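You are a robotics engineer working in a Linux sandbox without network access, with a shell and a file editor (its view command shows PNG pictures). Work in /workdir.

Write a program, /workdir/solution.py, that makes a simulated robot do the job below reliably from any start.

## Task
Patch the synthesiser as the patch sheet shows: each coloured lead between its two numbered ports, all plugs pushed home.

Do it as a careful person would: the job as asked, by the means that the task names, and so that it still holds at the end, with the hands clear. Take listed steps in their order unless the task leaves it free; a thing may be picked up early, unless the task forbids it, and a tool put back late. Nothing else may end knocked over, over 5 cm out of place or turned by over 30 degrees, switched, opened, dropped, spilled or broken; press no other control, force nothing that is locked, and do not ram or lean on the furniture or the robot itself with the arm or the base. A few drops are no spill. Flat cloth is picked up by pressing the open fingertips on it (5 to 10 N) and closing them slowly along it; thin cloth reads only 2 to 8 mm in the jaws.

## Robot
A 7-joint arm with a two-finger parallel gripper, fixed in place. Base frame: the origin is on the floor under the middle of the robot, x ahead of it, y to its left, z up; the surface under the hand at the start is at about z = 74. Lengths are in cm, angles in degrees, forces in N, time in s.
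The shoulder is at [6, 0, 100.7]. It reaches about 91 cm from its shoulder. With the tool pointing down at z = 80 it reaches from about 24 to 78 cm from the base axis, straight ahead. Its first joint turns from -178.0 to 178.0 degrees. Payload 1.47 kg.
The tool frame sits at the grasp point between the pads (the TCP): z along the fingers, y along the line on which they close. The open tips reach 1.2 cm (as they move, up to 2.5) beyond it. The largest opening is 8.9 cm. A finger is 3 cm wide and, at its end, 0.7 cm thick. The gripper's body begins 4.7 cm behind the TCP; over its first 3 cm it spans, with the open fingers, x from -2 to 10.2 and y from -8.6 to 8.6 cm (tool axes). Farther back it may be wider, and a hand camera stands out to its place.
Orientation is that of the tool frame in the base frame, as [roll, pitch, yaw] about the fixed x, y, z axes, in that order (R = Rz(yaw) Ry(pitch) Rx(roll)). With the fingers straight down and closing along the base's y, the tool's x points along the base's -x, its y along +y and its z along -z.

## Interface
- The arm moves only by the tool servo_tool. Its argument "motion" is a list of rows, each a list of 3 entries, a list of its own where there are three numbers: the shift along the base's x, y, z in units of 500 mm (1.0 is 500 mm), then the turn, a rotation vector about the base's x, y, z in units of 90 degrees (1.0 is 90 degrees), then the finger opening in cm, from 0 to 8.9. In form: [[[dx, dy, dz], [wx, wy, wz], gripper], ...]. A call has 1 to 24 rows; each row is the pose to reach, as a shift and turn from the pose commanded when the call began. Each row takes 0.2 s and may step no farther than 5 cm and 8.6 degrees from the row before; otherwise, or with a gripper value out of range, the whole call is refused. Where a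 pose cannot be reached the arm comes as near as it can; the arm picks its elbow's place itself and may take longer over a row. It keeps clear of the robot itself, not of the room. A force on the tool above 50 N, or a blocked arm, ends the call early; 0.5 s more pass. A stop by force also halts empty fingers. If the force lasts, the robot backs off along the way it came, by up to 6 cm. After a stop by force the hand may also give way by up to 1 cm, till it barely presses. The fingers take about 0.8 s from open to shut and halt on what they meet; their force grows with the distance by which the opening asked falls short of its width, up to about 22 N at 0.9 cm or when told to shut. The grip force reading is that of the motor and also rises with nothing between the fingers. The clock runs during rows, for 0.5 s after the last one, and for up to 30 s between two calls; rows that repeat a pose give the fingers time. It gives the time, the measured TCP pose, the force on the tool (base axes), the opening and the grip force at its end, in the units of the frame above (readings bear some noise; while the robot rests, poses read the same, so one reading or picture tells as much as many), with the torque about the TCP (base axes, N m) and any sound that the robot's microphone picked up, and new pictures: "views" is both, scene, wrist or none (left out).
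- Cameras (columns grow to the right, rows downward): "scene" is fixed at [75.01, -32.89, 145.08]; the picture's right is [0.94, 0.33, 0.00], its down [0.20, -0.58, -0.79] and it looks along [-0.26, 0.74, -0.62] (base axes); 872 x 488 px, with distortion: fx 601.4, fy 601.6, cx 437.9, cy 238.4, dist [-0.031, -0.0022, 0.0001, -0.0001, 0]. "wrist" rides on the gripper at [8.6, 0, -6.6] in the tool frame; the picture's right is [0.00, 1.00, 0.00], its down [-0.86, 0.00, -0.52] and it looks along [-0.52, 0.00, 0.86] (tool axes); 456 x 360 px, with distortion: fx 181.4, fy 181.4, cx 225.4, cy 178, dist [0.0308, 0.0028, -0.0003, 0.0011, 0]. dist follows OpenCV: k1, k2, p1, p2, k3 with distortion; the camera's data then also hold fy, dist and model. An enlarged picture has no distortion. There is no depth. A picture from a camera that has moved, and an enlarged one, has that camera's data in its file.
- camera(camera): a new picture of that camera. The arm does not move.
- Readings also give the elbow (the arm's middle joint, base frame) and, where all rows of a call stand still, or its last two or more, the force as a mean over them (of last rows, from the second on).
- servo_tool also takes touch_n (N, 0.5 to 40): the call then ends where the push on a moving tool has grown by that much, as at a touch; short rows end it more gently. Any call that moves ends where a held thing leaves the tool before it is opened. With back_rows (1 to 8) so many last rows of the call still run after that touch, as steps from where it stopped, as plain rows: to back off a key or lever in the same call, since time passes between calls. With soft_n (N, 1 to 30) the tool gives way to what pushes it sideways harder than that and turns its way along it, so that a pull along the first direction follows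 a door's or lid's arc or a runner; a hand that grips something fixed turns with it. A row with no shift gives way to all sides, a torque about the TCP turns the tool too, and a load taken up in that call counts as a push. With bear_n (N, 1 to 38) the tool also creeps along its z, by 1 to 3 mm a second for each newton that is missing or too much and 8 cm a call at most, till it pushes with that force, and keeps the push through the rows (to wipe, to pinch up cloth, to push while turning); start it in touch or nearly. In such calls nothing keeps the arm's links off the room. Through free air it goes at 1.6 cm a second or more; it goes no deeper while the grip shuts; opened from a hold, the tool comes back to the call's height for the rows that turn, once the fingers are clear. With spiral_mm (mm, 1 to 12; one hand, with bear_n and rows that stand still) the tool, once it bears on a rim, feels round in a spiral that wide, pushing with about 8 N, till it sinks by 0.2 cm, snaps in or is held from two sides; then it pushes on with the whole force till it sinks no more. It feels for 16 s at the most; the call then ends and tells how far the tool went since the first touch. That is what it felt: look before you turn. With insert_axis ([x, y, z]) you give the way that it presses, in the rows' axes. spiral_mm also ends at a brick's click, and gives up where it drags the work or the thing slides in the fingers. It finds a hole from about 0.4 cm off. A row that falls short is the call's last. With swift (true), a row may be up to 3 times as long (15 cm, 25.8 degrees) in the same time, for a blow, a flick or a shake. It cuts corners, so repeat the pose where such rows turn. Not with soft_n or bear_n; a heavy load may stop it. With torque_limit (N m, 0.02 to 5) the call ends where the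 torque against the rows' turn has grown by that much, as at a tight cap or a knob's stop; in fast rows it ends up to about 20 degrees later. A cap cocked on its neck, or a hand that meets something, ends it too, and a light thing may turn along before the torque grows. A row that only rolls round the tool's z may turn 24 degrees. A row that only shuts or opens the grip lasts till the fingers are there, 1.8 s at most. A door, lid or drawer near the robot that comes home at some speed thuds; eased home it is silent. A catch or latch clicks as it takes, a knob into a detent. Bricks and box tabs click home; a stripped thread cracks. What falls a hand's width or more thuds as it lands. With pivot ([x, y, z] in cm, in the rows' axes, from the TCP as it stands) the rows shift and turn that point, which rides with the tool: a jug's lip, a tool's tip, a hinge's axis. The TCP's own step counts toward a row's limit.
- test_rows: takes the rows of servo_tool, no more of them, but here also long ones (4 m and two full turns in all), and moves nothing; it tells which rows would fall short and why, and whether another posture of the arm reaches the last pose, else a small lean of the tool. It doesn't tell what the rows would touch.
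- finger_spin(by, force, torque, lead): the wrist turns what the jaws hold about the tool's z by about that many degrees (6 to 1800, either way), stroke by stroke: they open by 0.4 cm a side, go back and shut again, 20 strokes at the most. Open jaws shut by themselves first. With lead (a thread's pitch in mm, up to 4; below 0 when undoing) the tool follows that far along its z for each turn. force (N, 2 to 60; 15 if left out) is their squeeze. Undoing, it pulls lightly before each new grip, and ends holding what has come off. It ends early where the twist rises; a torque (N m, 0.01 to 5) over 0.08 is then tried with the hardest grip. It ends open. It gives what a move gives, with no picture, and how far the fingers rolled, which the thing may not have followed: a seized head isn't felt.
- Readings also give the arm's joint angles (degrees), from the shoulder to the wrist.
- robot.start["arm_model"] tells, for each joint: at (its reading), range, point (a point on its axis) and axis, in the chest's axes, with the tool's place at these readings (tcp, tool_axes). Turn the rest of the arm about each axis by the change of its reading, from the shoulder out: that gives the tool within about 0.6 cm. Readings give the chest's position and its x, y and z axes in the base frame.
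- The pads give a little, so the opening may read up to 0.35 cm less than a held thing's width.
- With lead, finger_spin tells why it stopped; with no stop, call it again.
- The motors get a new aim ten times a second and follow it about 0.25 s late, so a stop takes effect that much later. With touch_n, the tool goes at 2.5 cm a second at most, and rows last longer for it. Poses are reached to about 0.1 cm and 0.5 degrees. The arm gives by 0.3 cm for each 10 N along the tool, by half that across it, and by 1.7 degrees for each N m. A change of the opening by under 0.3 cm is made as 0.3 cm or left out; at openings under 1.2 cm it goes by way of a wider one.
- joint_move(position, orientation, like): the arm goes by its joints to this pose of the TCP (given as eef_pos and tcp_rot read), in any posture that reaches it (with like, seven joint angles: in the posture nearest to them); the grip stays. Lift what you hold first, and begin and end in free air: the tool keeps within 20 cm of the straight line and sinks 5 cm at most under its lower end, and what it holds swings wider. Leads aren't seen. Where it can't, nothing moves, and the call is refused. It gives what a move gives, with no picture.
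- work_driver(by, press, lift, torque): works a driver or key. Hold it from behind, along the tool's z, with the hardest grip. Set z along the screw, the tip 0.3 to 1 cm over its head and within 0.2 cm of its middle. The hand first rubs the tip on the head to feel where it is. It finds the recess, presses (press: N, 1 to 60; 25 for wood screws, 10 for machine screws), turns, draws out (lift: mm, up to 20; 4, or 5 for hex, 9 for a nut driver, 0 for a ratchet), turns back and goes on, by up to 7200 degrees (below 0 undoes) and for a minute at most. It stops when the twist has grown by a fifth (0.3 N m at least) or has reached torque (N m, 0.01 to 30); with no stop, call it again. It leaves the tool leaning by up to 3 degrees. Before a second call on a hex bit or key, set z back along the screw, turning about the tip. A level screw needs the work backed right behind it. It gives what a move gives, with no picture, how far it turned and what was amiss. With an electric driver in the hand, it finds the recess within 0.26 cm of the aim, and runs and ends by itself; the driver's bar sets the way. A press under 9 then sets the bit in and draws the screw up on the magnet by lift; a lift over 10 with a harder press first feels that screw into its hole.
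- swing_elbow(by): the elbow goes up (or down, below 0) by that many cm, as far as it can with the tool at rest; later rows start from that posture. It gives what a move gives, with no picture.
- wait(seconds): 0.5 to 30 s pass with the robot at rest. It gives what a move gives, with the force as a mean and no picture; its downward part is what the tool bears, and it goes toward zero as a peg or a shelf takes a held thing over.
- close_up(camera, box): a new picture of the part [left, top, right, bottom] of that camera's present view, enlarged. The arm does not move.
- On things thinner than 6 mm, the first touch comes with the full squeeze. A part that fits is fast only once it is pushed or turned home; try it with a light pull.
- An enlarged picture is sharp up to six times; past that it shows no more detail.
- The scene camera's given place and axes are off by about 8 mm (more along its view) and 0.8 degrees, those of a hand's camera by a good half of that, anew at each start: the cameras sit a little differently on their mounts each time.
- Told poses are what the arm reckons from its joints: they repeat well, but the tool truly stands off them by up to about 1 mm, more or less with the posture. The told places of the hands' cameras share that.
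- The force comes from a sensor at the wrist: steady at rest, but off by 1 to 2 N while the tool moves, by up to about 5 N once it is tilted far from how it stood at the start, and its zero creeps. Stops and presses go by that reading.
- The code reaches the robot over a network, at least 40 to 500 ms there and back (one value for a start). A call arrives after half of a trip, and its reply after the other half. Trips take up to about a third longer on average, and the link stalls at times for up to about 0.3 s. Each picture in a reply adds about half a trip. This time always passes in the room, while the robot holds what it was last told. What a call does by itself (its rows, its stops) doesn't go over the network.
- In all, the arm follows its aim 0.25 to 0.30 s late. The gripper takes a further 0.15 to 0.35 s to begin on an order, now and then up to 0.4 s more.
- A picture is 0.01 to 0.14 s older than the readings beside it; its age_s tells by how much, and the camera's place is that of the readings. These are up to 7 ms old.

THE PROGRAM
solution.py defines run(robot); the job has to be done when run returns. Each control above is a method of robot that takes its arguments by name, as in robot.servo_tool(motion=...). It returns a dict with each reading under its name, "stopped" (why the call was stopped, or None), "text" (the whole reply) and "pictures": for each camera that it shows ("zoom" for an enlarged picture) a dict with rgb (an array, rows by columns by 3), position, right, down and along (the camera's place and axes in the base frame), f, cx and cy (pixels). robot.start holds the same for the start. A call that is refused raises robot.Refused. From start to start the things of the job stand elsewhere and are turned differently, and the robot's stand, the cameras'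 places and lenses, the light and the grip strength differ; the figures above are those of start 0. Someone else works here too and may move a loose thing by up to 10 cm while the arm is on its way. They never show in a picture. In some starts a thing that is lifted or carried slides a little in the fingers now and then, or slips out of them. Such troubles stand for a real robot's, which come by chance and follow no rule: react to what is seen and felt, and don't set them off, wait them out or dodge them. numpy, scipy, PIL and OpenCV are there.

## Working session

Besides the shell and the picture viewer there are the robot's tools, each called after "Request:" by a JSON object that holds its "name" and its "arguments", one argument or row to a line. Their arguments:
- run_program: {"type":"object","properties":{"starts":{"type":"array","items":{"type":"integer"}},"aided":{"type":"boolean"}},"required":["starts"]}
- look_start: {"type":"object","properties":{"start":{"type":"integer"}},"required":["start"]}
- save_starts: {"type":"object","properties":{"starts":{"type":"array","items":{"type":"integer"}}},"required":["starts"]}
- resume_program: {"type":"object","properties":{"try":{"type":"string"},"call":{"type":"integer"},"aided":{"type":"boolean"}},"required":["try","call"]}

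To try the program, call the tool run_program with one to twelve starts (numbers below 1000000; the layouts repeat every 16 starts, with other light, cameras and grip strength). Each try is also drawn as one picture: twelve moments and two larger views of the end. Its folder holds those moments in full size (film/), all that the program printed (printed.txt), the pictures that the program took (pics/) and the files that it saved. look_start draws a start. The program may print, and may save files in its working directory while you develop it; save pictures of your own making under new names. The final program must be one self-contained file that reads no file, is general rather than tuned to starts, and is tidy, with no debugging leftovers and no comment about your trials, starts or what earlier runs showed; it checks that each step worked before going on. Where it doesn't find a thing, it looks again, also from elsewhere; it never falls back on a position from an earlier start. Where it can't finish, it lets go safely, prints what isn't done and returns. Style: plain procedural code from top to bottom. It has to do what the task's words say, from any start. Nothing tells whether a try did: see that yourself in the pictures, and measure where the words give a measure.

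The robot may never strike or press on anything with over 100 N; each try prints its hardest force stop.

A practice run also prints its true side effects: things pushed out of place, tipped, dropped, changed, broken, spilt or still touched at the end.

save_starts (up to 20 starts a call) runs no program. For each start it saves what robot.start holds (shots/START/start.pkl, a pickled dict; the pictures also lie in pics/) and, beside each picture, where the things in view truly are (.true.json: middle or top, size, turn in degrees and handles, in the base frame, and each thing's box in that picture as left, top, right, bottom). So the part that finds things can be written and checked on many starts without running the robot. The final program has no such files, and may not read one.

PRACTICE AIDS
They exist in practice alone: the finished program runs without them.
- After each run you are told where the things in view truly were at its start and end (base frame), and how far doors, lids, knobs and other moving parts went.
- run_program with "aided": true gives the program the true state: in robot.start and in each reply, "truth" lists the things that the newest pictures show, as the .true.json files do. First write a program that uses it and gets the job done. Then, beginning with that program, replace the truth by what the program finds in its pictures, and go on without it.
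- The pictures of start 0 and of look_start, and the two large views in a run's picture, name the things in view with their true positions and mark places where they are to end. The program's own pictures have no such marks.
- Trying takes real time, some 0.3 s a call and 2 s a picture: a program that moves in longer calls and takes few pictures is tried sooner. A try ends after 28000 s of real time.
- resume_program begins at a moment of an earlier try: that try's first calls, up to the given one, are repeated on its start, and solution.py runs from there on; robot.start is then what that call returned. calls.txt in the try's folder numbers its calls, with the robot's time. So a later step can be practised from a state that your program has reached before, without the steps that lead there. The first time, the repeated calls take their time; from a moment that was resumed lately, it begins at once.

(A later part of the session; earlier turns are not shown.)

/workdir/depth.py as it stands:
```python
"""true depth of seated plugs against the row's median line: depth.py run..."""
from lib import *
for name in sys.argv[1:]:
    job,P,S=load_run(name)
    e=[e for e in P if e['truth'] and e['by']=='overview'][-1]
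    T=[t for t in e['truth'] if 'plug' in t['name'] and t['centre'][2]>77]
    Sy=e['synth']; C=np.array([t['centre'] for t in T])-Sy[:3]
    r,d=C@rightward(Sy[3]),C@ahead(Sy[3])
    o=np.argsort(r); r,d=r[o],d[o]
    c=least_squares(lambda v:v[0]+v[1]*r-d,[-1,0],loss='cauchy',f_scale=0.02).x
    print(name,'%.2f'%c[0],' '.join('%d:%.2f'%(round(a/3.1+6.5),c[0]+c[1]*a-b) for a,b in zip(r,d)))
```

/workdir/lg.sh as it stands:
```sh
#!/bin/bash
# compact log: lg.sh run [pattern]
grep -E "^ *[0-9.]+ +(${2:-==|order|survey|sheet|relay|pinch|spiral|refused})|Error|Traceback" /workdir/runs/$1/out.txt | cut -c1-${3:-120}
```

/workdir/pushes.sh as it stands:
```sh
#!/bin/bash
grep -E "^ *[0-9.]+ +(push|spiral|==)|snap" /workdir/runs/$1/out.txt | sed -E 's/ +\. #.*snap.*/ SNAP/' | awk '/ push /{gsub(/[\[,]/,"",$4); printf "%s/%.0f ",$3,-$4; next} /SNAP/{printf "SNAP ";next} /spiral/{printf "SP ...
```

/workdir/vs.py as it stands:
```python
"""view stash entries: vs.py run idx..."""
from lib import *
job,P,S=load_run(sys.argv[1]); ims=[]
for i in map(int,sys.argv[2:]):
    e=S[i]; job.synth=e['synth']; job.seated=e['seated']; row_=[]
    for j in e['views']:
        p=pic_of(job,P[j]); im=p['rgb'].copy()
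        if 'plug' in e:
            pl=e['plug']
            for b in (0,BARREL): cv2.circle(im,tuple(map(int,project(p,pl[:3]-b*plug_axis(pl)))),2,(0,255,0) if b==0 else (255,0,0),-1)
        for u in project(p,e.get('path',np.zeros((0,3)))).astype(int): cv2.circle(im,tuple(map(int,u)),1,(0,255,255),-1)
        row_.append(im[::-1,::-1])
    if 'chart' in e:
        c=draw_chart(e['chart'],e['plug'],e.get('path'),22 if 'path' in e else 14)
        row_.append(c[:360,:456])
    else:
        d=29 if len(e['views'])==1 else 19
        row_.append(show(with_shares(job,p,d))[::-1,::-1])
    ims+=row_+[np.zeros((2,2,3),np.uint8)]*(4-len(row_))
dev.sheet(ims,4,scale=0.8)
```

Request:
{"name": "run_program", "arguments": {
  "starts": [47,30,17,26],
  "aided": true
}}

```text
start 47: the program ran to its end; ended at 1073 s after 682 calls; force stops 0; side effects: none; picture: runs/014_start47/film.png
truly, at the start (base frame, cm): orange synth lead middle [33.5, 32.3, 74.7]; orange synth plug middle [43.9, 30.8, 74.9], turned 92.0 degrees; orange synth plug middle [43.7, 34.4, 74.9], turned 92.0 degrees; white synth lead middle [33.2, 39.6, 74.7]; white synth plug middle [43.6, 38.2, 74.9], turned 92.0 degrees; white synth plug middle [43.5, 41.8, 74.9], turned 92.0 degrees; blue synth lead middle [33.0, 47.1, 74.7]; blue synth plug middle [43.4, 45.5, 74.9], turned 92.0 degrees; blue synth plug middle [43.3, 49.2, 74.9], turned 92.0 degrees; pink synth lead middle [32.7, 54.5, 74.7]; pink synth plug middle [43.1, 52.9, 74.9], turned 92.0 degrees; pink synth plug middle [43.0, 56.6, 74.9], turned 92.0 degrees; purple synth lead middle [32.5, 61.9, 74.7]; purple synth plug middle [42.9, 60.3, 74.9], turned 92.0 degrees; purple synth plug middle [42.8, 64.0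, 74.9], turned 92.0 degrees; lead board middle [35.6, 47.1, 74.2], turned 92.0 degrees
truly, at the end (base frame, cm): orange synth lead middle [40.6, 52.9, 76.4]; orange synth plug middle [48.9, 45.6, 77.6], turned 92.0 degrees; orange synth plug middle [48.5, 58.0, 77.6], turned -88.0 degrees; white synth lead middle [39.2, 38.8, 75.8]; white synth plug middle [49.2, 36.3, 77.6], turned 92.0 degrees; white synth plug middle [49.1, 39.4, 77.6], turned 92.0 degrees; blue synth lead middle [40.5, 55.3, 75.9]; blue synth plug middle [48.6, 54.9, 77.6], turned 92.0 degrees; blue synth plug middle [48.3, 64.2, 77.6], turned 92.0 degrees; pink synth lead middle [38.8, 45.4, 75.8]; pink synth plug middle [49.0, 42.5, 77.6], turned 92.0 degrees; pink synth plug middle [48.8, 48.7, 77.6], turned 92.0 degrees; purple synth lead middle [41.4, 42.1, 76.4]; purple synth plug middle [48.7, 51.8, 77.6], turned 92.0 degrees; purple synth plug middle [49.3, 33.2, 77.6], turned 91.0 degrees; patchable synthesiser middle [56.8, 50.5, 77.9], turned -88.0 degrees
All leads are patched and all plugs are home.

start 30: the program ran to its end; ended at 1941 s after 1044 calls; force stops 0; side effects: none; picture: runs/014_start30/film.png
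truly, at the start (base frame, cm): orange synth lead middle [60.9, 5.3, 74.7]; orange synth plug middle [69.5, 11.3, 74.9], turned 135.0 degrees; orange synth plug middle [66.9, 14.0, 74.9], turned 135.0 degrees; white synth lead middle [55.7, 10.5, 74.7]; white synth plug middle [64.3, 16.6, 74.9], turned 135.0 degrees; white synth plug middle [61.7, 19.2, 74.9], turned 135.0 degrees; blue synth lead middle [50.4, 15.8, 74.7]; blue synth plug middle [59.1, 21.8, 74.9], turned 135.0 degrees; blue synth plug middle [56.5, 24.4, 74.9], turned 135.0 degrees; pink synth lead middle [45.2, 21.0, 74.7]; pink synth plug middle [53.8, 27.0, 74.9], turned 135.0 degrees; pink synth plug middle [51.2, 29.7, 74.9], turned 135.0 degrees; purple synth lead middle [40.0, 26.3, 74.7]; purple synth plug middle [48.6, 32.3, 74.9], turned 135.0 degrees; purple synth plug middle [46.0, 34.9, 74.9], turned 135.0 degrees; lead board middle [52.3, 17.7, 74.2], turned 135.0 degrees
truly, at the end (base frame, cm): orange synth lead middle [53.5, 28.2, 76.8]; orange synth plug middle [64.5, 25.8, 77.6], turned 126.0 degrees; orange synth plug middle [57.2, 35.8, 77.6], turned -53.0 degrees; white synth lead middle [62.3, 12.5, 75.8]; white synth plug middle [69.9, 18.2, 77.6], turned 126.0 degrees; white synth plug middle [68.1, 20.7, 77.6], turned 126.0 degrees; blue synth lead middle [52.8, 29.2, 75.8]; blue synth plug middle [59.0, 33.3, 77.6], turned 126.0 degrees; blue synth plug middle [53.6, 40.8, 77.6], turned 126.0 degrees; pink synth lead middle [56.0, 20.3, 75.7]; pink synth plug middle [66.3, 23.2, 77.6], turned 126.0 degrees; pink synth plug middle [62.7, 28.3, 77.6], turned 126.0 degrees; purple synth lead middle [59.0, 17.8, 76.2]; purple synth plug middle [71.8, 15.7, 77.6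], turned 126.0 degrees; purple synth plug middle [60.8, 30.8, 77.6], turned 126.0 degrees; patchable synthesiser middle [68.3, 34.3, 77.9], turned -54.0 degrees
All leads are patched and all plugs are home.

start 17: the program ran to its end; ended at 1226 s after 655 calls; force stops 0; side effects: none; picture: runs/014_start17/film.png
truly, at the start (base frame, cm): orange synth lead middle [60.9, -1.7, 74.7]; orange synth plug middle [69.5, 4.3, 74.9], turned 135.0 degrees; orange synth plug middle [66.9, 6.9, 74.9], turned 135.0 degrees; white synth lead middle [55.7, 3.4, 74.7]; white synth plug middle [64.3, 9.5, 74.9], turned 135.0 degrees; white synth plug middle [61.7, 12.1, 74.9], turned 135.0 degrees; blue synth lead middle [50.4, 8.7, 74.7]; blue synth plug middle [59.1, 14.7, 74.9], turned 135.0 degrees; blue synth plug middle [56.5, 17.4, 74.9], turned 135.0 degrees; pink synth lead middle [45.2, 14.0, 74.7]; pink synth plug middle [53.8, 20.0, 74.9], turned 135.0 degrees; pink synth plug middle [51.2, 22.6, 74.9], turned 135.0 degrees; purple synth lead middle [40.0, 19.2, 74.7]; purple synth plug middle [48.6, 25.2, 74.9], turned 135.0 degrees; purple synth plug middle [46.0, 27.8, 74.9], turned 135.0 degrees; lead board middle [52.3, 10.6, 74.2], turned 135.0 degrees
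truly, at the end (base frame, cm): orange synth lead middle [51.9, 23.7, 76.2]; orange synth plug middle [54.2, 33.8, 77.6], turned 135.0 degrees; orange synth plug middle [62.8, 24.9, 77.6], turned 134.0 degrees; white synth lead middle [60.6, 12.4, 75.9]; white synth plug middle [69.2, 18.2, 77.6], turned 134.0 degrees; white synth plug middle [67.1, 20.5, 77.6], turned 134.0 degrees; blue synth lead middle [46.3, 28.9, 76.0]; blue synth plug middle [49.9, 38.3, 77.6], turned 134.0 degrees; blue synth plug middle [56.3, 31.6, 77.6], turned 134.0 degrees; pink synth lead middle [55.7, 17.6, 75.9]; pink synth plug middle [64.9, 22.7, 77.6], turned 134.0 degrees; pink synth plug middle [60.6, 27.2, 77.6], turned 134.0 degrees; purple synth lead middle [58.1, 16.4, 76.3]; purple synth plug middle [71.4, 16.0, 77.6], turned 134.0 degrees; purple synth plug middle [58.5, 29.4, 77.6], turned 134.0 degrees; patchable synthesiser middle [65.4, 33.9, 77.9], turned -46.0 degrees
All leads are patched and all plugs are home.

start 26: the program ran to its end; ended at 1467 s after 920 calls; force stops 0; side effects: none; picture: runs/014_start26/film.png
truly, at the start (base frame, cm): orange synth lead middle [39.3, 20.6, 74.7]; orange synth plug middle [45.6, 12.1, 74.9], turned 46.0 degrees; orange synth plug middle [48.1, 14.8, 74.9], turned 46.0 degrees; white synth lead middle [44.4, 26.0, 74.7]; white synth plug middle [50.7, 17.5, 74.9], turned 46.0 degrees; white synth plug middle [53.2, 20.2, 74.9], turned 46.0 degrees; blue synth lead middle [49.5, 31.4, 74.7]; blue synth plug middle [55.8, 22.9, 74.9], turned 46.0 degrees; blue synth plug middle [58.3, 25.5, 74.9], turned 46.0 degrees; pink synth lead middle [54.6, 36.7, 74.7]; pink synth plug middle [60.9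, 28.2, 74.9], turned 46.0 degrees; pink synth plug middle [63.4, 30.9, 74.9], turned 46.0 degrees; purple synth lead middle [59.7, 42.1, 74.7]; purple synth plug middle [66.0, 33.6, 74.9], turned 46.0 degrees; purple synth plug middle [68.5, 36.3, 74.9], turned 46.0 degrees; lead board middle [51.5, 29.5, 74.2], turned 46.0 degrees
truly, at the end (base frame, cm): orange synth lead middle [60.3, 25.8, 76.0]; orange synth plug middle [64.7, 15.2, 77.6], turned 54.0 degrees; orange synth plug middle [72.1, 25.2, 77.6], turned 54.0 degrees; white synth lead middle [51.4, 14.1, 76.1]; white synth plug middle [59.2, 7.7, 77.6], turned 54.0 degrees; white synth plug middle [61.1, 10.2, 77.6], turned 54.0 degrees; blue synth lead middle [64.5, 31.7, 76.1]; blue synth plug middle [70.2, 22.7, 77.6], turned 54.0 degrees; blue synth plug middle [75.7, 30.2, 77.6], turned 54.0 degrees; pink synth lead middle [60.0, 23.1, 75.9]; pink synth plug middle [62.9, 12.7, 77.6], turned 54.0 degrees; pink synth plug middle [66.6, 17.7, 77.6], turned 54.0 degrees; purple synth lead middle [60.5, 33.2, 75.4]; purple synth plug middle [68.4, 20.2, 77.6], turned 53.0 degrees; purple synth plug middle [68.3, 42.7, 74.6], turned 106.0 degrees; patchable synthesiser middle [74.0, 14.1, 77.9], turned -126.0 degrees
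Not done. Ports without their plug: [12]; plugs not seen to be home: [].
```

```bash
cd /workdir && cp -r src src_014 && for s in 26 30 17 47; do echo "== $s"; ./lg.sh 014_start$s "==|survey|order" 110 | tr -s ' ' | tr '\n' ';'; echo; done; python3 depth.py 014_start26 014_start30 014_start17 014_start47
```

```text
== 26
 19.3 survey0 [67.84, 18.72, 77.63, -36.24]; 19.3 survey [67.84, 18.72, 77.63, -36.24] [-0.39, -0.01, -0.82, -0.26, 0.09, -0.34] 85 0.55; 35.5 order [pink blue orange white purple] {'blue': 2, 'orange': 2, 'purple': 2, 'pink': 2, 'white': 2}; 127.6 == pink 9 None; 225.9 == pink 7 None; 231.9 order [blue orange white purple] {'blue': 2, 'orange': 2, 'purple': 2, 'white': 2}; 327.8 == blue 2 None; 425.5 == blue 5 None; 432.1 order [orange white purple] {'orange': 2, 'purple': 2, 'white': 2}; 531.5 == orange 4 None; 627.1 == orange 8 None; 637.9 order [white purple] {'purple': 2, 'white': 2}; 724.8 == white 11 None; 746.3 == white 10 not seen; 793.3 == white 10 no clean grip; 844.1 == white 10 drawn clear; 931.7 == white 10 None; 937.9 order [purple] {'purple': 2};1030.3 == purple 6 None;1072.0 == purple 12 no clean grip;1109.3 == purple 12 no clean grip;1164.3 == purple 12 drawn clear;1204.0 == purple 12 no clean grip;1241.8 == purple 12 no clean grip;1297.5 == purple 12 drawn clear;1338.7 == purple 12 no clean grip;1379.0 == purple 12 no clean grip;1435.3 == purple 12 drawn clear;
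== 30
 25.6 survey0 [64.29, 27.19, 77.63, 37.1]; 25.6 survey [62.42, 29.67, 77.63, 37.1] [0.36, 0.31, 0.12, 0.59, -0.57, -0.1] 83 0.61; 49.0 order [blue white pink orange purple] {'blue': 2, 'orange': 2, 'purple': 2, 'pink': 2, 'white': 2}; 140.0 == blue 2 None; 243.9 == blue 5 None; 261.2 order [white pink orange purple] {'orange': 2, 'purple': 2, 'pink': 2, 'white': 2}; 348.9 == white 11 None; 438.7 == white 10 None; 445.3 order [pink purple orange] {'orange': 1, 'purple': 2, 'pink': 2}; 533.8 == pink 9 None; 630.9 == pink 7 None; 637.4 order [orange purple] {'orange': 1, 'purple': 2}; 724.0 == orange 8 None; 766.8 == orange 4 no clean grip; 834.5 == orange 4 drawn clear; 904.2 == orange 4 slipped out; 970.0 == orange 4 no clean grip;1038.0 == orange 4 no clean grip;1108.8 == orange 4 snagged;1179.8 == orange 4 drawn clear;1271.9 == orange 4 None;1289.6 == press 4 0.41;1351.3 == press 4 0.32;1415.8 order [purple] {'purple': 2};1506.9 == purple 12 None;1555.5 == purple 6 no clean grip;1611.8 == purple 6 slipped out;1669.9 == purple 6 missed the port;1737.7 == purple 6 laid straight;1802.8 == purple 6 laid straight;1898.6 == purple 6 None;
== 17
 26.7 survey0 [59.8, 28.54, 77.7, 43.34]; 26.7 survey [59.8, 28.54, 77.7, 43.34] [-0.2, 0.09, 0.44, 0.34, 0.11, 0.37] 86 0.66; 48.0 order [blue pink white purple orange] {'blue': 2, 'orange': 2, 'purple': 2, 'pink': 2, 'white': 2}; 143.1 == blue 5 None; 254.4 == blue 2 None; 273.4 order [pink white purple orange] {'orange': 2, 'purple': 2, 'pink': 2, 'white': 2}; 365.4 == pink 9 None; 462.3 == pink 7 None; 469.6 order [white purple orange] {'orange': 2, 'purple': 2, 'white': 2}; 556.8 == white 10 None; 655.5 == white 11 None; 663.1 order [purple orange] {'orange': 2, 'purple': 2}; 761.4 == purple 12 None; 810.9 == purple 6 no clean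 grip; 874.3 == purple 6 drawn clear; 967.6 == purple 6 None; 974.2 order [orange] {'orange': 2};1066.4 == orange 8 None;1175.3 == orange 4 None;
== 47
 17.4 survey0 [49.49, 50.38, 77.59, 1.34]; 17.4 survey [49.49, 50.38, 77.59, 1.34] [0.28, 0.17, -0.87, -0.16, -0.29, 0.25] 85 0.65; 32.5 order [blue white pink orange purple] {'blue': 2, 'orange': 2, 'purple': 2, 'pink': 2, 'white': 2}; 125.0 == blue 2 None; 213.9 == blue 5 None; 220.0 order [white pink orange purple] {'orange': 2, 'purple': 2, 'pink': 2, 'white': 2}; 299.3 == white 11 None; 380.2 == white 10 None; 386.9 order [pink orange purple] {'orange': 2, 'purple': 2, 'pink': 2}; 472.5 == pink 9 None; 563.1 == pink 7 None; 568.5 order [purple orange] {'orange': 1, 'purple': 2}; 610.4 == purple 6 snagged; 612.8 order [orange purple] {'orange': 1, 'purple': 2}; 698.0 == orange 8 None; 799.3 == orange 4 None; 805.6 order [purple] {'purple': 2}; 855.7 == purple 6 drawn clear; 858.1 order [purple] {'purple': 2}; 945.1 == purple 6 None;1038.7 == purple 12 None;
014_start26 -1.24 2:0.01 4:-0.04 5:0.02 6:-0.01 7:-0.03 8:0.02 9:0.00 10:-0.02 11:0.03
014_start30 -1.03 2:-0.01 4:0.00 5:0.01 6:0.01 7:-0.07 8:-0.06 9:-0.00 10:0.00 11:0.01 12:-0.07
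014_start17 -1.11 2:-0.01 4:0.02 5:0.03 6:-0.02 7:-0.01 8:0.00 9:0.02 10:-0.04 11:0.05 12:-0.01
014_start47 -0.99 2:0.00 4:0.00 5:-0.00 6:-0.00 7:-0.00 8:-0.00 9:-0.00 10:-0.00 11:-0.00 12:-0.00
```

```bash
cd /workdir && ./lg.sh 014_start26 "==|close|reach|nose|refit|pinch|relay|depth|width|way|haul" 190 | awk '/close purple/{f=1} f' | cut -c1-180 | head -90
```

```text
 948.3 close purple 6 [[1.23 1.00] [1.18 0.99] [0.94 0.99] [0.87 0.99] [0.76 0.99] [0.72 0.39]] | t -10.9 s 9.9 z 74.96 h -7 p -1 err [0.09, -0.11, -0.03, 0.96, 90.0] | t -14.6 s 9
 948.3 way 1.26 1.30
 970.0 depth 0.20 entry [-0.34, -0.37, 0.0]
 972.2 width 1.08
 972.2 nose [-1.82, 0.0, 2.5] 0.10 0.70 0.00
 975.2 haul True 2.72
 978.0 haul True 1.61
 985.0 haul True 0.67
 987.2 haul True 0.41
 988.4 nose [-1.82, 0.0, 2.5] 0.12 0.58 0.00
 988.4 refit [-0.01, -0.02, -0.03]
1030.3 == purple 6 None
1036.1 reach would fall short: row 1 (row 1: the arm is stretched; short by 8.4 cm and 16.0 degrees; no clear posture reaches the last pose from here)
1036.1 reach would fall short: row 1 (row 1: the arm is stretched; short by 4.5 cm and 8.0 degrees; no clear posture reaches the last pose from here; it does with the tool turned b
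1044.0 reach would fall short: row 1 (row 1: the arm is stretched; short by 5.6 cm and 0.0 degrees; no clear posture reaches the last pose from here; it does with the tool turned b
1047.1 close purple 12 [[1.29 1.00] [0.98 0.99] [0.73 0.55] [0.63 0.79]] | t -18.0 s 5.2 z 74.66 h 25 p 1 err [0.16, -0.02, 0.04, -0.43, 89.0] | t -17.5 s 6.3 z 74.66 h 26 p 1 err 
1047.1 way 0.00 0.00
1047.1 reach would fall short: row 1, 2, 3 (row 1: the arm is stretched; short by 6.2 cm and 17.0 degrees; another posture of the arm reaches the last pose)
1047.1 reach would fall short: row 1, 2, 3 (row 1: the arm is stretched; short by 5.2 cm and 14.0 degrees; another posture of the arm reaches the last pose)
1047.1 reach would fall short: row 1, 2 (row 1: the arm is stretched; short by 2.6 cm and 7.0 degrees; another posture of the arm reaches the last pose)
1068.7 depth 0.14 entry [0.0, -0.0, 0.0]
1072.0 == purple 12 no clean grip
1075.0 reach would fall short: row 1 (row 1: the arm is stretched; short by 8.2 cm and 15.0 degrees; no clear posture reaches the last pose from here)
1075.0 reach would fall short: row 1 (row 1: the arm is stretched; short by 4.3 cm and 7.0 degrees; no clear posture reaches the last pose from here; it does with the tool turned b
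1082.8 reach would fall short: row 1 (row 1: the arm is stretched; short by 5.7 cm and 0.0 degrees; no clear posture reaches the last pose from here; it does with the tool turned b
1085.9 close purple 12 [[1.29 1.00] [0.99 0.99] [0.74 0.54] [0.63 0.96]] | t -18.0 s 5.1 z 74.62 h 25 p 1 err [0.18, -0.03, -0.0, -0.42, 89.0]
1085.9 way 0.00 0.00
1085.9 reach would fall short: row 1, 2, 3 (row 1: the arm is stretched; short by 6.3 cm and 17.0 degrees; another posture of the arm reaches the last pose)
1085.9 reach would fall short: row 1, 2, 3 (row 1: the arm is stretched; short by 5.5 cm and 14.0 degrees; another posture of the arm reaches the last pose)
1085.9 reach would fall short: row 1, 2 (row 1: the arm is stretched; short by 2.7 cm and 7.0 degrees; another posture of the arm reaches the last pose)
1105.4 depth 0.09 entry [0.0, -0.0, 0.0]
1109.3 == purple 12 no clean grip
1113.0 reach would fall short: row 1 (row 1: the arm is stretched; short by 8.5 cm and 15.0 degrees; no clear posture reaches the last pose from here)
1113.0 reach would fall short: row 1 (row 1: the arm is stretched; short by 4.4 cm and 7.0 degrees; no clear posture reaches the last pose from here; it does with the tool turned b
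1121.4 reach would fall short: row 1 (row 1: the arm is stretched; short by 5.8 cm and 0.0 degrees; no clear posture reaches the last pose from here; it does with the tool turned b
1124.5 close purple 12 [[1.29 1.00] [1.00 0.99] [0.74 0.53] [0.63 0.97]] | t -18.0 s 5.2 z 74.63 h 25 p 1 err [0.15, -0.02, 0.01, -0.49, 89.0]
1124.5 way 0.00 0.00
1124.5 reach would fall short: row 1 (row 1: the arm is stretched; short by 10.8 cm and 5.0 degrees; no clear posture reaches the last pose from here; it does with the tool turned 
1140.0 reach would fall short: row 1, 2, 3 (row 1: the arm is stretched; short by 5.1 cm and 16.0 degrees; another posture of the arm reaches the last pose)
1140.0 reach would fall short: row 1, 2, 3 (row 1: the arm is stretched; short by 5.1 cm and 27.0 degrees; another posture of the arm reaches the last pose)
1140.0 pinch 4 [69.44, 36.84, 74.64] shift [-3.62, 0.69, 0.0]
1154.6 depth 0.24 entry [0.0, -0.0, 0.0]
1156.8 width 0.28
1158.2 haul True 0.10
1160.7 haul True 0.42
1164.3 == purple 12 drawn clear
1167.1 reach would fall short: row 1 (row 1: the arm is stretched; short by 8.0 cm and 14.0 degrees; no clear posture reaches the last pose from here)
1167.1 reach would fall short: row 1 (row 1: the arm is stretched; short by 3.8 cm and 7.0 degrees; no clear posture reaches the last pose from here; it does with the tool turned b
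1175.1 reach would fall short: row 1 (row 1: the arm is stretched; short by 5.0 cm and 0.0 degrees; no clear posture reaches the last pose from here; it does with the tool turned b
1178.4 close purple 12 [[1.27 1.00] [0.96 0.99] [0.72 0.55] [0.68 1.00] [0.65 0.48]] | t -19.0 s 7.9 z 74.63 h 32 p 0 err [0.11, -0.01, 0.03, 0.03, 89.0]
1178.4 way 0.00 0.00
1178.4 reach would fall short: row 1, 2, 3 (row 1: the arm is stretched; short by 5.8 cm and 12.0 degrees; another posture of the arm reaches the last pose)
1178.4 reach would fall short: row 1, 2 (row 1: the arm is stretched; short by 4.7 cm and 9.0 degrees; another posture of the arm reaches the last pose)
1178.4 reach would fall short: row 1 (row 1: the arm is stretched; short by 1.1 cm and 2.0 degrees; another posture of the arm reaches the last pose)
1200.0 depth 0.10 entry [0.0, -0.0, 0.0]
1204.0 == purple 12 no clean grip
1207.7 reach would fall short: row 1 (row 1: the arm is stretched; short by 8.1 cm and 15.0 degrees; no clear posture reaches the last pose from here)
1207.7 reach would fall short: row 1 (row 1: the arm is stretched; short by 4.0 cm and 7.0 degrees; no clear posture reaches the last pose from here; it does with the tool turned b
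1215.8 reach would fall short: row 1 (row 1: the arm is stretched; short by 5.1 cm and 0.0 degrees; no clear posture reaches the last pose from here; it does with the tool turned b
1218.9 close purple 12 [[1.27 1.00] [0.99 1.00] [0.73 0.58] [0.65 0.98]] | t -19.0 s 7.9 z 74.60 h 32 p -0 err [0.12, -0.01, -0.0, 0.09, 89.0]
1218.9 way 0.00 0.00
1218.9 reach would fall short: row 1, 2, 3 (row 1: the arm is stretched; short by 5.9 cm and 12.0 degrees; another posture of the arm reaches the last pose)
1218.9 reach would fall short: row 1, 2, 3 (row 1: the arm is stretched; short by 4.9 cm and 9.0 degrees; another posture of the arm reaches the last pose)
1218.9 reach would fall short: row 1 (row 1: the arm is stretched; short by 1.6 cm and 3.0 degrees; another posture of the arm reaches the last pose)
1238.3 depth 0.12 entry [0.0, -0.0, 0.0]
1241.8 == purple 12 no clean grip
1244.8 reach would fall short: row 1 (row 1: the arm is stretched; short by 8.2 cm and 15.0 degrees; no clear posture reaches the last pose from here)
1244.8 reach would fall short: row 1 (row 1: the arm is stretched; short by 4.1 cm and 7.0 degrees; no clear posture reaches the last pose from here; it does with the tool turned b
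1252.8 reach would fall short: row 1 (row 1: the arm is stretched; short by 5.2 cm and 0.0 degrees; no clear posture reaches the last pose from here; it does with the tool turned b
1255.8 close purple 12 [[1.27 1.00] [0.97 0.99] [0.72 0.55] [0.64 0.48] [0.62 1.00]] | t -19.0 s 7.9 z 74.61 h 32 p -0 err [0.12, -0.01, 0.02, 0.03, 89.0]
1255.8 way 0.00 0.00
1255.8 reach would fall short: row 1 (row 1: the arm is stretched; short by 8.4 cm and 4.0 degrees; no clear posture reaches the last pose from here; it does with the tool turned b
1272.5 reach would fall short: row 1, 2, 3 (row 1: the arm is stretched; short by 4.1 cm and 9.0 degrees; another posture of the arm reaches the last pose)
1272.5 reach would fall short: row 1, 2, 3 (row 1: the arm is stretched; short by 4.1 cm and 18.0 degrees; another posture of the arm reaches the last pose)
1272.5 reach would fall short: row 1, 2, 3, 4 (row 1: joint 7 at its end (1 is at the shoulder); short by 5.7 cm and 138.0 degrees; another posture of the arm reaches the last pose
1272.5 pinch 4 [67.73, 38.53, 74.65] shift [-3.69, 0.17, 0.0]
1288.0 depth 0.24 entry [0.0, -0.0, 0.0]
1290.0 width 0.28
1291.4 haul True 0.32
1294.0 haul True 0.49
1297.5 == purple 12 drawn clear
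1300.3 reach would fall short: row 1 (row 1: the arm is stretched; short by 7.9 cm and 14.0 degrees; no clear posture reaches the last pose from here; it does with the tool turned 
1300.3 reach would fall short: row 1 (row 1: the arm is stretched; short by 3.6 cm and 7.0 degrees; no clear posture reaches the last pose from here; it does with the tool turned b
1308.5 reach would fall short: row 1 (row 1: the arm is stretched; short by 4.3 cm and 0.0 degrees; no clear posture reaches the last pose from here; it does with the tool turned b
1311.6 close purple 12 [[1.26 1.00] [0.96 1.00] [0.69 0.64] [0.67 0.99] [0.65 0.47] [0.61 0.34]] | t -19.8 s 10.9 z 74.59 h 41 p -1 err [0.16, 0.06, 0.01, -0.31, 88.0]
1311.6 way 0.00 0.00
1311.6 reach would fall short: row 1, 2, 3 (row 1: the arm is stretched; short by 5.2 cm and 8.0 degrees; another posture of the arm reaches the last pose)
1311.6 reach would fall short: row 1, 2 (row 1: the arm is stretched; short by 3.5 cm and 4.0 degrees; another posture of the arm reaches the last pose)
1334.7 depth 0.10 entry [0.0, 0.0, 0.0]
1338.7 == purple 12 no clean grip
```

```bash
cd /workdir && grep -n "stash" runs/014_start26/out.txt | tail -12 | cut -c1-70; awk '$1>=1060 && $1<=1072' runs/014_start26/out.txt | cut -c1-150; python3 vs.py 014_start26 12 16 20
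```

```text
875:1047.1    stash 15 grasp [93 94 95]
904:1085.9    stash 16 grasp [97 98 99]
933:1124.5    stash 17 grasp [101 102 103]
942:1140.0    stash 18 pull [104 105 106]
975:1178.4    stash 19 grasp [108 109 110]
1004:1218.9    stash 20 grasp [112 113 114]
1033:1255.8    stash 21 grasp [116 117 118]
1042:1272.5    stash 22 pull [119 120 121]
1076:1311.6    stash 23 grasp [123 124 125]
1104:1353.5    stash 24 grasp [127 128 129]
1132:1393.2    stash 25 grasp [131 132 133]
1141:1410.2    stash 26 pull [134 135 136]
1060.2    . #626 [72.31, 36.41, 82.43] [179.6, 18.9, 168.7] [0.3, 0.1, -0.4] 0.00 j [26 60 12 54 -28 55 -124]
1063.1    . #627 [72.22, 36.32, 77.9] [179.7, 18.8, 168.2] [0.3, 0.3, 0.3] 0.00 j [26 64 11 55 -29 50 -122]
1064.9    . #628 [72.22, 36.33, 77.92] [-179.6, 18.8, 168.5] [0.3, 0.1, -0.3] 2.08 j [26 64 11 54 -29 52 -122]
1067.5    . #629 [72.24, 36.33, 77.26] [-179.5, 18.7, 168.5] [0.0, 0.1, 0.2] 2.08 j [27 65 11 53 -29 51 -122] stopped in row 8: the force on the tool 
1068.7    . #630 [72.24, 36.33, 77.34] [-179.6, 18.7, 168.5] [0.1, -0.1, -0.1] 2.08 j [26 65 11 54 -29 51 -122]
1068.7 depth 0.14 entry [0.0, -0.0, 0.0]
1068.7 grip 2.08 77.34 [-1.75, 0.0, 3.42] 18.00
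1070.4    . #631 [72.24, 36.33, 77.35] [-179.6, 18.8, 168.5] [0.1, -0.2, -0.2] 2.08 j [26 65 11 54 -29 51 -122]
1072.0    . #632 [72.26, 36.27, 86.48] [-179.6, 18.8, 168.5] [0.5, -0.4, -0.1] 2.08 j [26 58 12 51 -27 60 -125]
1072.0 == purple 12 no clean grip
```

View /workdir/v/w.png

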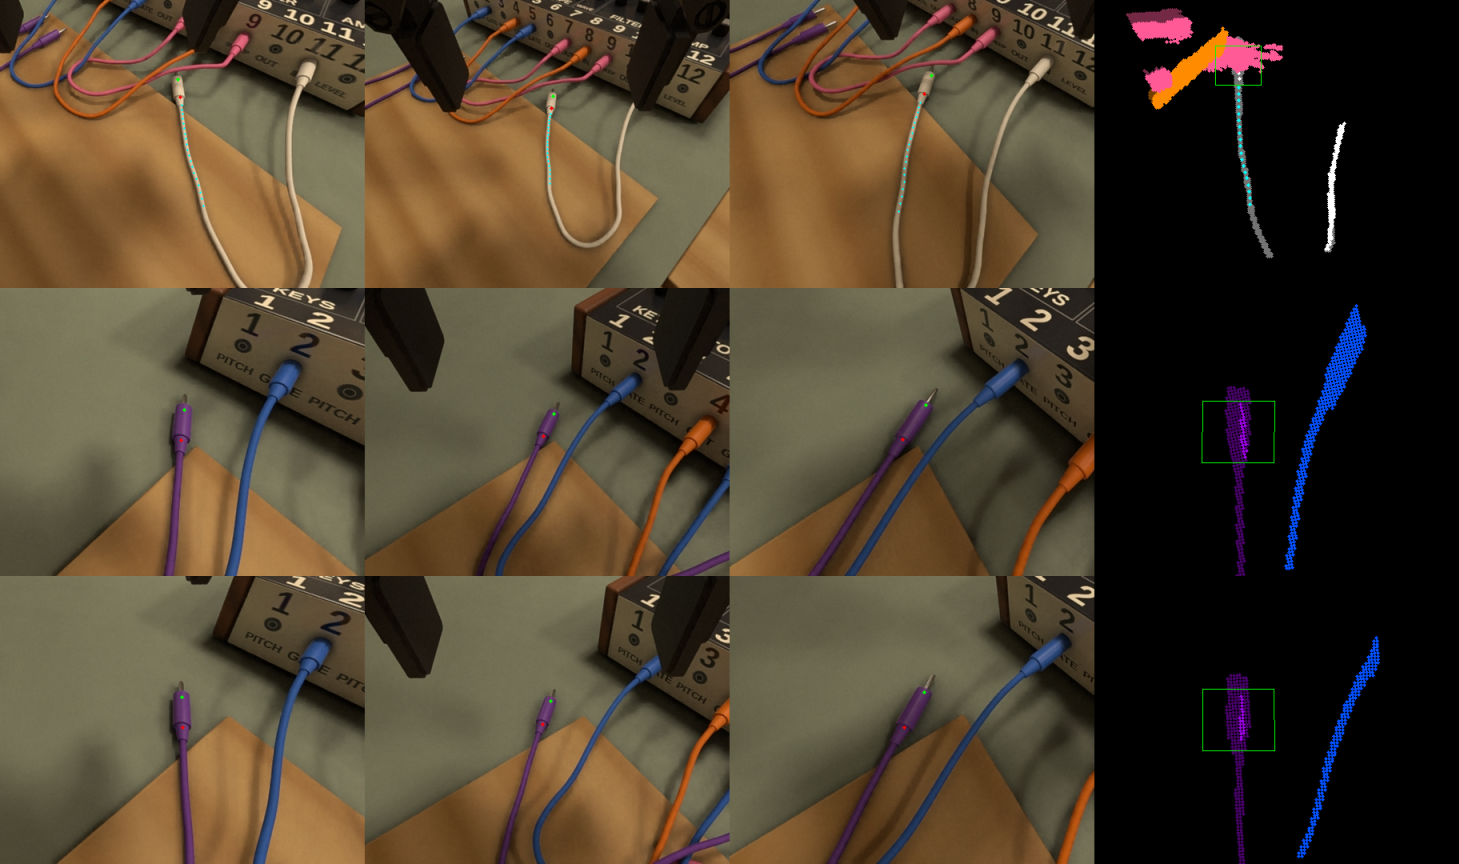

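```bash
cd /workdir && ./lg.sh 014_start30 "==|close|nose|refit|pinch|relay|depth|width|way|haul|  stash|stash|seat" 190 | awk '$1>724' | sed -E 's/\[\[.*\]\] \|//' | tr -s ' ' | cut -c1-110 | grep -v "haul True" | head -100; ./pushes.sh 014_start30 | tail -14 | cut -c1-420
```

```text
 730.4 seat 8 0.99 0.00
 740.0 close orange 4 t 13.8 s 4.5 z 74.99 h -2 p 1 err [-0.07, 0.02, -0.03, 0.04, 90.0] | t 13.7 s 11.9 z 74.
 740.0 stash 7 grasp [61 62 63]
 740.0 way 1.21 1.21
 763.4 depth -0.18 entry [-0.57, 0.82, -0.0]
 766.8 == orange 4 no clean grip
 790.1 close orange 4 t 15.0 s 4.2 z 74.97 h -33 p 1 err [0.07, 0.08, -0.06, 0.95, 90.0] | t 10.0 s 13.3 z 74.
 790.1 stash 8 grasp [65 66 67]
 790.1 way 2.27 2.27
 807.0 stash 9 pull [68 69 70]
 807.0 pinch 11 [59.04, 14.23, 74.82] shift [-7.14, -0.74, 0.0]
 822.8 depth 0.41 entry [0.0, 0.0, 0.0]
 825.0 width 0.33
 834.5 == orange 4 drawn clear
 868.3 close orange 4 t 12.1 s 11.1 z 75.05 h -41 p 3 err [-0.27, 0.1, -0.01, 0.72, 90.0] | t 4.4 s 18.5 z 74.
 868.3 stash 10 grasp [72 73 74]
 868.3 way 0.88 0.99
 895.3 depth 0.36 entry [-0.23, 0.27, -0.0]
 897.6 width 1.11
 897.6 nose [-1.91, 0.0, 2.44] 0.14 0.28 -0.21
 899.9 haul False 6.10
 904.2 == orange 4 slipped out
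 938.2 close orange 4 t 11.2 s 10.4 z 75.07 h -33 p 3 err [-0.09, 0.08, 0.1, -0.18, 90.0] | t 6.9 s 16.3 z 74.
 938.2 stash 11 grasp [77 78 79]
 938.2 way 0.47 1.15
 963.4 depth 0.26 entry [-0.27, 0.23, -0.0]
 965.7 width 0.30
 970.0 == orange 4 no clean grip
 993.9 close orange 4 t 10.8 s 10.0 z 75.03 h -30 p 2 err [-0.19, 0.02, 0.09, -0.16, 90.0] | t 3.8 s 18.4 z 74
 993.9 stash 12 grasp [81 82 83]
 993.9 way 0.45 1.10
1015.7 stash 13 pull [84 85 86]
1031.6 depth 0.28 entry [-0.28, 0.22, -0.0]
1033.9 width 0.30
1038.0 == orange 4 no clean grip
1056.8 close orange 4 t 10.5 s 9.5 z 75.06 h -26 p 2 err [-0.15, 0.06, 0.02, -0.9, 90.0] | t 4.3 s 18.4 z 74.4
1056.8 stash 14 grasp [88 89 90]
1056.8 way 0.34 1.15
1077.5 stash 15 pull [91 92 93]
1093.9 depth 0.29 entry [-0.05, 0.25, -0.0]
1100.4 width 1.15
1100.4 nose [-1.64, 0.0, 2.65] 0.78 0.25 -0.12
1102.8 haul False 3.17
1108.8 == orange 4 snagged
1137.0 close orange 4 t 11.3 s 9.5 z 74.98 h -33 p 1 err [-0.3, 0.06, -0.03, -0.42, 90.0] | t 5.9 s 16.6 z 76.
1137.0 stash 16 grasp [96 97 98]
1137.0 way 0.72 1.57
1155.8 stash 17 pull [99 100 101]
1155.8 pinch 4 [56.12, 14.46, 74.9] shift [-3.69, -0.3, 0.0]
1169.9 depth 0.17 entry [0.0, 0.0, 0.0]
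1172.1 width 0.37
1179.8 == orange 4 drawn clear
1213.5 close orange 4 t 10.2 s 12.2 z 75.09 h -40 p 3 err [0.01, 0.12, 0.03, 0.07, 90.0] | t 3.7 s 18.4 z 74.2
1213.5 stash 18 grasp [103 104 105]
1213.5 way 0.54 0.74
1240.1 depth 0.21 entry [-0.25, 0.01, 0.0]
1242.4 width 1.04
1242.4 nose [-1.85, 0.0, 2.56] -0.10 0.74 0.03
1260.8 nose [-1.85, 0.0, 2.56] -0.08 0.71 0.03
1260.8 refit [-0.02, 0.02, 0.05]
1271.9 == orange 4 None
1289.6 seat 4 0.99 0.41
1289.6 == press 4 0.41
1303.7 depth 0.78 entry [0.0, 0.0, 0.0]
1306.1 width 1.07
1351.3 seat 4 0.99 0.32
1351.3 == press 4 0.32
1365.1 depth 0.84 entry [0.0, 0.0, 0.0]
1367.4 width 0.70
1415.8 seat 4 0.99 0.00
1426.0 close purple 12 t -13.8 s 9.5 z 75.04 h 10 p 0 err [-0.08, 0.08, 0.03, 0.52, 90.0] | t -10.1 s 8.9 z 75
1426.0 stash 19 grasp [114 115 116]
1426.0 way 0.74 1.03
1449.8 depth 0.50 entry [0.0, 0.0, 0.0]
1452.1 width 1.07
1452.1 nose [-1.86, 0.0, 2.21] 0.06 0.66 0.06
1474.0 nose [-1.86, 0.0, 2.21] 0.10 0.70 0.03
1474.0 refit [0.0, 0.0, 0.03]
1506.9 == purple 12 None
1514.0 seat 12 1.00 0.00
1525.3 close purple 6 t -10.2 s 11.6 z 75.01 h 77 p -0 err [-0.07, 0.07, 0.01, -0.07, 90.0]
1525.3 stash 20 grasp [121 122 123]
1525.3 way 0.25 0.45
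1549.1 depth 0.18 entry [0.0, 0.0, 0.0]
1551.5 width 0.00
1555.5 == purple 6 no clean grip
1571.4 close purple 6 t -10.1 s 11.2 z 75.02 h 77 p -1 err [-0.04, -0.02, 0.03, -0.43, 90.0]
1571.4 stash 21 grasp [125 126 127]
1571.4 way 0.58 1.44
1588.5 stash 22 pull [128 129 130]
1604.0 depth 0.20 entry [0.0, 0.0, 0.0]
1606.3 width 1.00
1606.3 nose [-1.94, 0.0, 2.56] 0.06 0.68 0.06
1608.1 haul False 0.22
1611.8 == purple 6 slipped out
1626.4 close purple 6 t -10.0 s 11.0 z 75.03 h 77 p 0 err [-0.08, -0.05, 0.13, -0.25, 90.0]
1626.4 stash 23 grasp [133 134 135]
1626.4 way 1.12 2.29
1650.1 depth 0.23 entry [-0.23, -0.1, -0.0]
1652.2 width 1.04
orange 4 no
orange 4 no
orange 4 snagged
orange 4 drawn
-0.91/6 -0.56/1 orange 4 None
press 4 0.41
-0.74/-0 -0.74/3 -0.69/4 -0.66/5 -0.52/4 -0.36/5 -0.31/7 -0.27/9 -0.23/11 -0.21/12 -0.19/13 -0.18/15 -0.12/19 -0.10/19 -0.06/20 0.03/20 0.08/22 0.33/20 0.49/20 press 4 0.32
-0.68/-0 -0.68/3 -0.68/4 -0.68/6 -0.67/10 -0.64/12 -0.63/15 -0.62/16 -0.64/18 -0.64/20 -0.64/22 -0.62/25 SNAP -0.16/19 -0.15/22 -0.15/24 -0.14/26 0.04/24 0.20/24 0.21/25 0.43/23 -0.88/3 -0.63/2 -0.56/4 -0.47/5 -0.38/7 -0.37/8 -0.27/9 -0.13/8 SNAP -0.05/9 0.08/10 0.08/13 0.08/16 0.08/18 purple 12 None
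purple 6 no
purple 6 slipped
purple 6 missed
purple 6 laid
purple 6 laid
SP -0.67/8 -0.66/14 -0.61/16 -0.57/18 SNAP -0.31/15 -0.23/14 -0.14/17 -0.11/19 -0.08/19 0.00/20 0.18/20 purple 6 None
```

```bash
cd /workdir && python3 vs.py 014_start30 7 10 11 13 18
```

```text
(no output)
```

View /workdir/v/w.png

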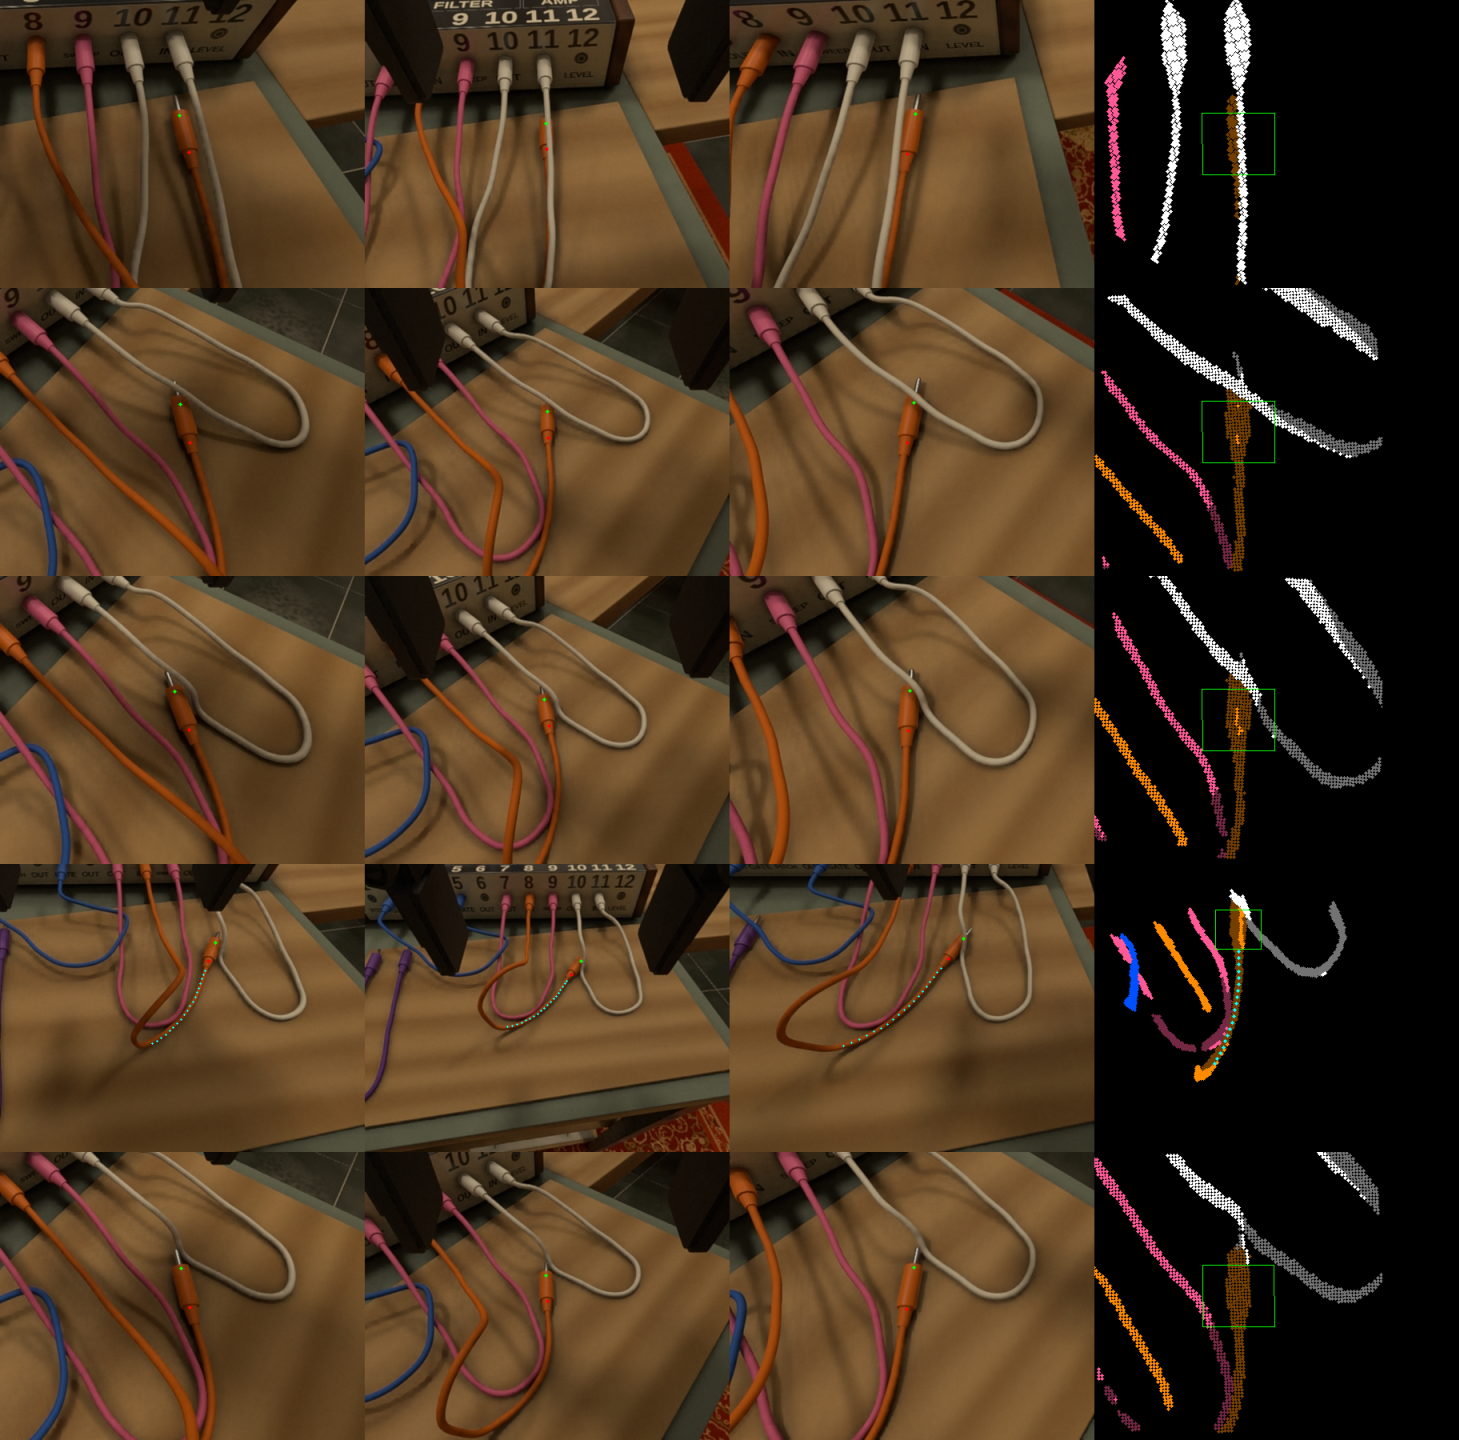

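```bash
cd /workdir && ./lg.sh 014_start30 "==|close|nose|refit|pinch|relay|depth|width|way|haul|stash|spiral|push|reach" 190 | awk '$1>1626 && $1<1875' | sed -E 's/\[\[.*\]\] \|//' | tr -s ' ' | cut -c1-130 | head -60; awk '$1>=1260 && $1<=1270' runs/014_start30/out.txt | cut -c1-200; python3 vs.py 014_start30 20 21 23 24
```

```text
1626.4 close purple 6 t -10.0 s 11.0 z 75.03 h 77 p 0 err [-0.08, -0.05, 0.13, -0.25, 90.0]
1626.4 stash 23 grasp [133 134 135]
1626.4 way 1.12 2.29
1650.1 depth 0.23 entry [-0.23, -0.1, -0.0]
1652.2 width 1.04
1652.2 nose [-1.91, 0.0, 2.48] 0.10 0.68 0.06
1656.0 haul True 0.24
1661.0 haul True 0.37
1663.2 haul True 0.22
1664.5 nose [-1.91, 0.0, 2.48] 0.12 0.56 0.03
1664.5 refit [0.03, -0.04, 0.08]
1669.9 == purple 6 missed the port
1683.1 close purple 6 t -2.0 s 2.2 z 74.81 h 13 p -22 err [-0.05, 0.07, 0.13, 0.29, 66.0] | t 2.3 s 12.3 z 76.16 h -150 p -13 err 
1683.1 stash 24 grasp [139 140 141]
1683.1 way 0.04 0.04
1711.1 relay -25.00
1725.3 depth 0.72 entry [0.0, 0.0, 0.0]
1727.4 width 1.07
1729.4 haul True 0.10
1731.7 haul True 0.24
1737.7 == purple 6 laid straight
1750.6 close purple 6 t -2.3 s 4.3 z 74.79 h 27 p -24 err [-0.08, 0.04, 0.04, 3.67, 64.0]
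1750.6 stash 25 grasp [143 144 145]
1750.6 way 0.09 0.88
1775.5 relay -25.00
1790.3 depth 0.69 entry [0.0, 0.0, 0.0]
1792.7 width 1.07
1794.6 haul True 0.20
1796.9 haul True 0.14
1802.8 == purple 6 laid straight
1815.7 close purple 6 t -2.2 s 6.8 z 75.56 h 15 p -10 err [-0.03, 0.1, 0.06, -0.99, 79.0]
1815.7 stash 26 grasp [147 148 149]
1815.7 way 0.04 2.86
1837.2 depth 0.69 entry [0.0, 0.0, 0.0]
1839.7 width 1.07
1839.7 nose [-1.87, 0.0, 2.19] -0.34 0.35 0.06
1843.4 haul True 0.32
1846.2 haul True 0.54
1848.5 haul True 0.41
1849.8 nose [-1.87, 0.0, 2.19] -0.32 0.46 0.06
1849.8 refit [0.0, 0.0, 0.05]
1872.3 spiral -0.67 [-7.76, 0.18, 0.42]
1872.3 push -0.67 [-7.76, 0.18, 0.42]
1873.9 push -0.66 [-13.66, -3.8, -1.36]
1260.8    . #664 [54.39, 33.21, 80.13] [179.7, 2.8, -142.9] [-0.8, 0.6, -0.9] 1.00 j [18 34 19 102 -14 44 -174]
1260.8    pic 107 held_view
1260.8 nose [-1.85, 0.0, 2.56] -0.08 0.71 0.03
1260.8 refit [-0.02, 0.02, 0.05]
1263.0    . #666 [54.64, 33.48, 80.33] [179.9, 3.2, -142.9] [-0.5, 0.5, -1.0] 1.00 j [18 34 19 102 -15 44 -173]
1265.9    . #667 [55.45, 34.11, 80.18] [179.9, 2.8, -142.9] [-5.1, -2.8, 0.5] 1.00 j [19 36 19 98 -15 46 -173]
1265.9 push -0.91 [-5.6, -0.11, 1.45]
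1267.2    . #668 [55.72, 34.31, 80.4] [-179.9, 3.2, -142.9] [-0.6, 0.7, -0.4] 0.00 j [19 36 19 98 -15 46 -173] stopped in row 3: the held thing left the tool; the commanded pose is now the measured on
1267.2 push -0.56 [-0.72, -0.16, 0.28]
1269.3    . #669 [55.72, 34.3, 80.4] [-179.9, 3.2, -142.9] [-0.7, 0.5, -1.0] 1.89 j [19 36 19 98 -15 46 -173]
```

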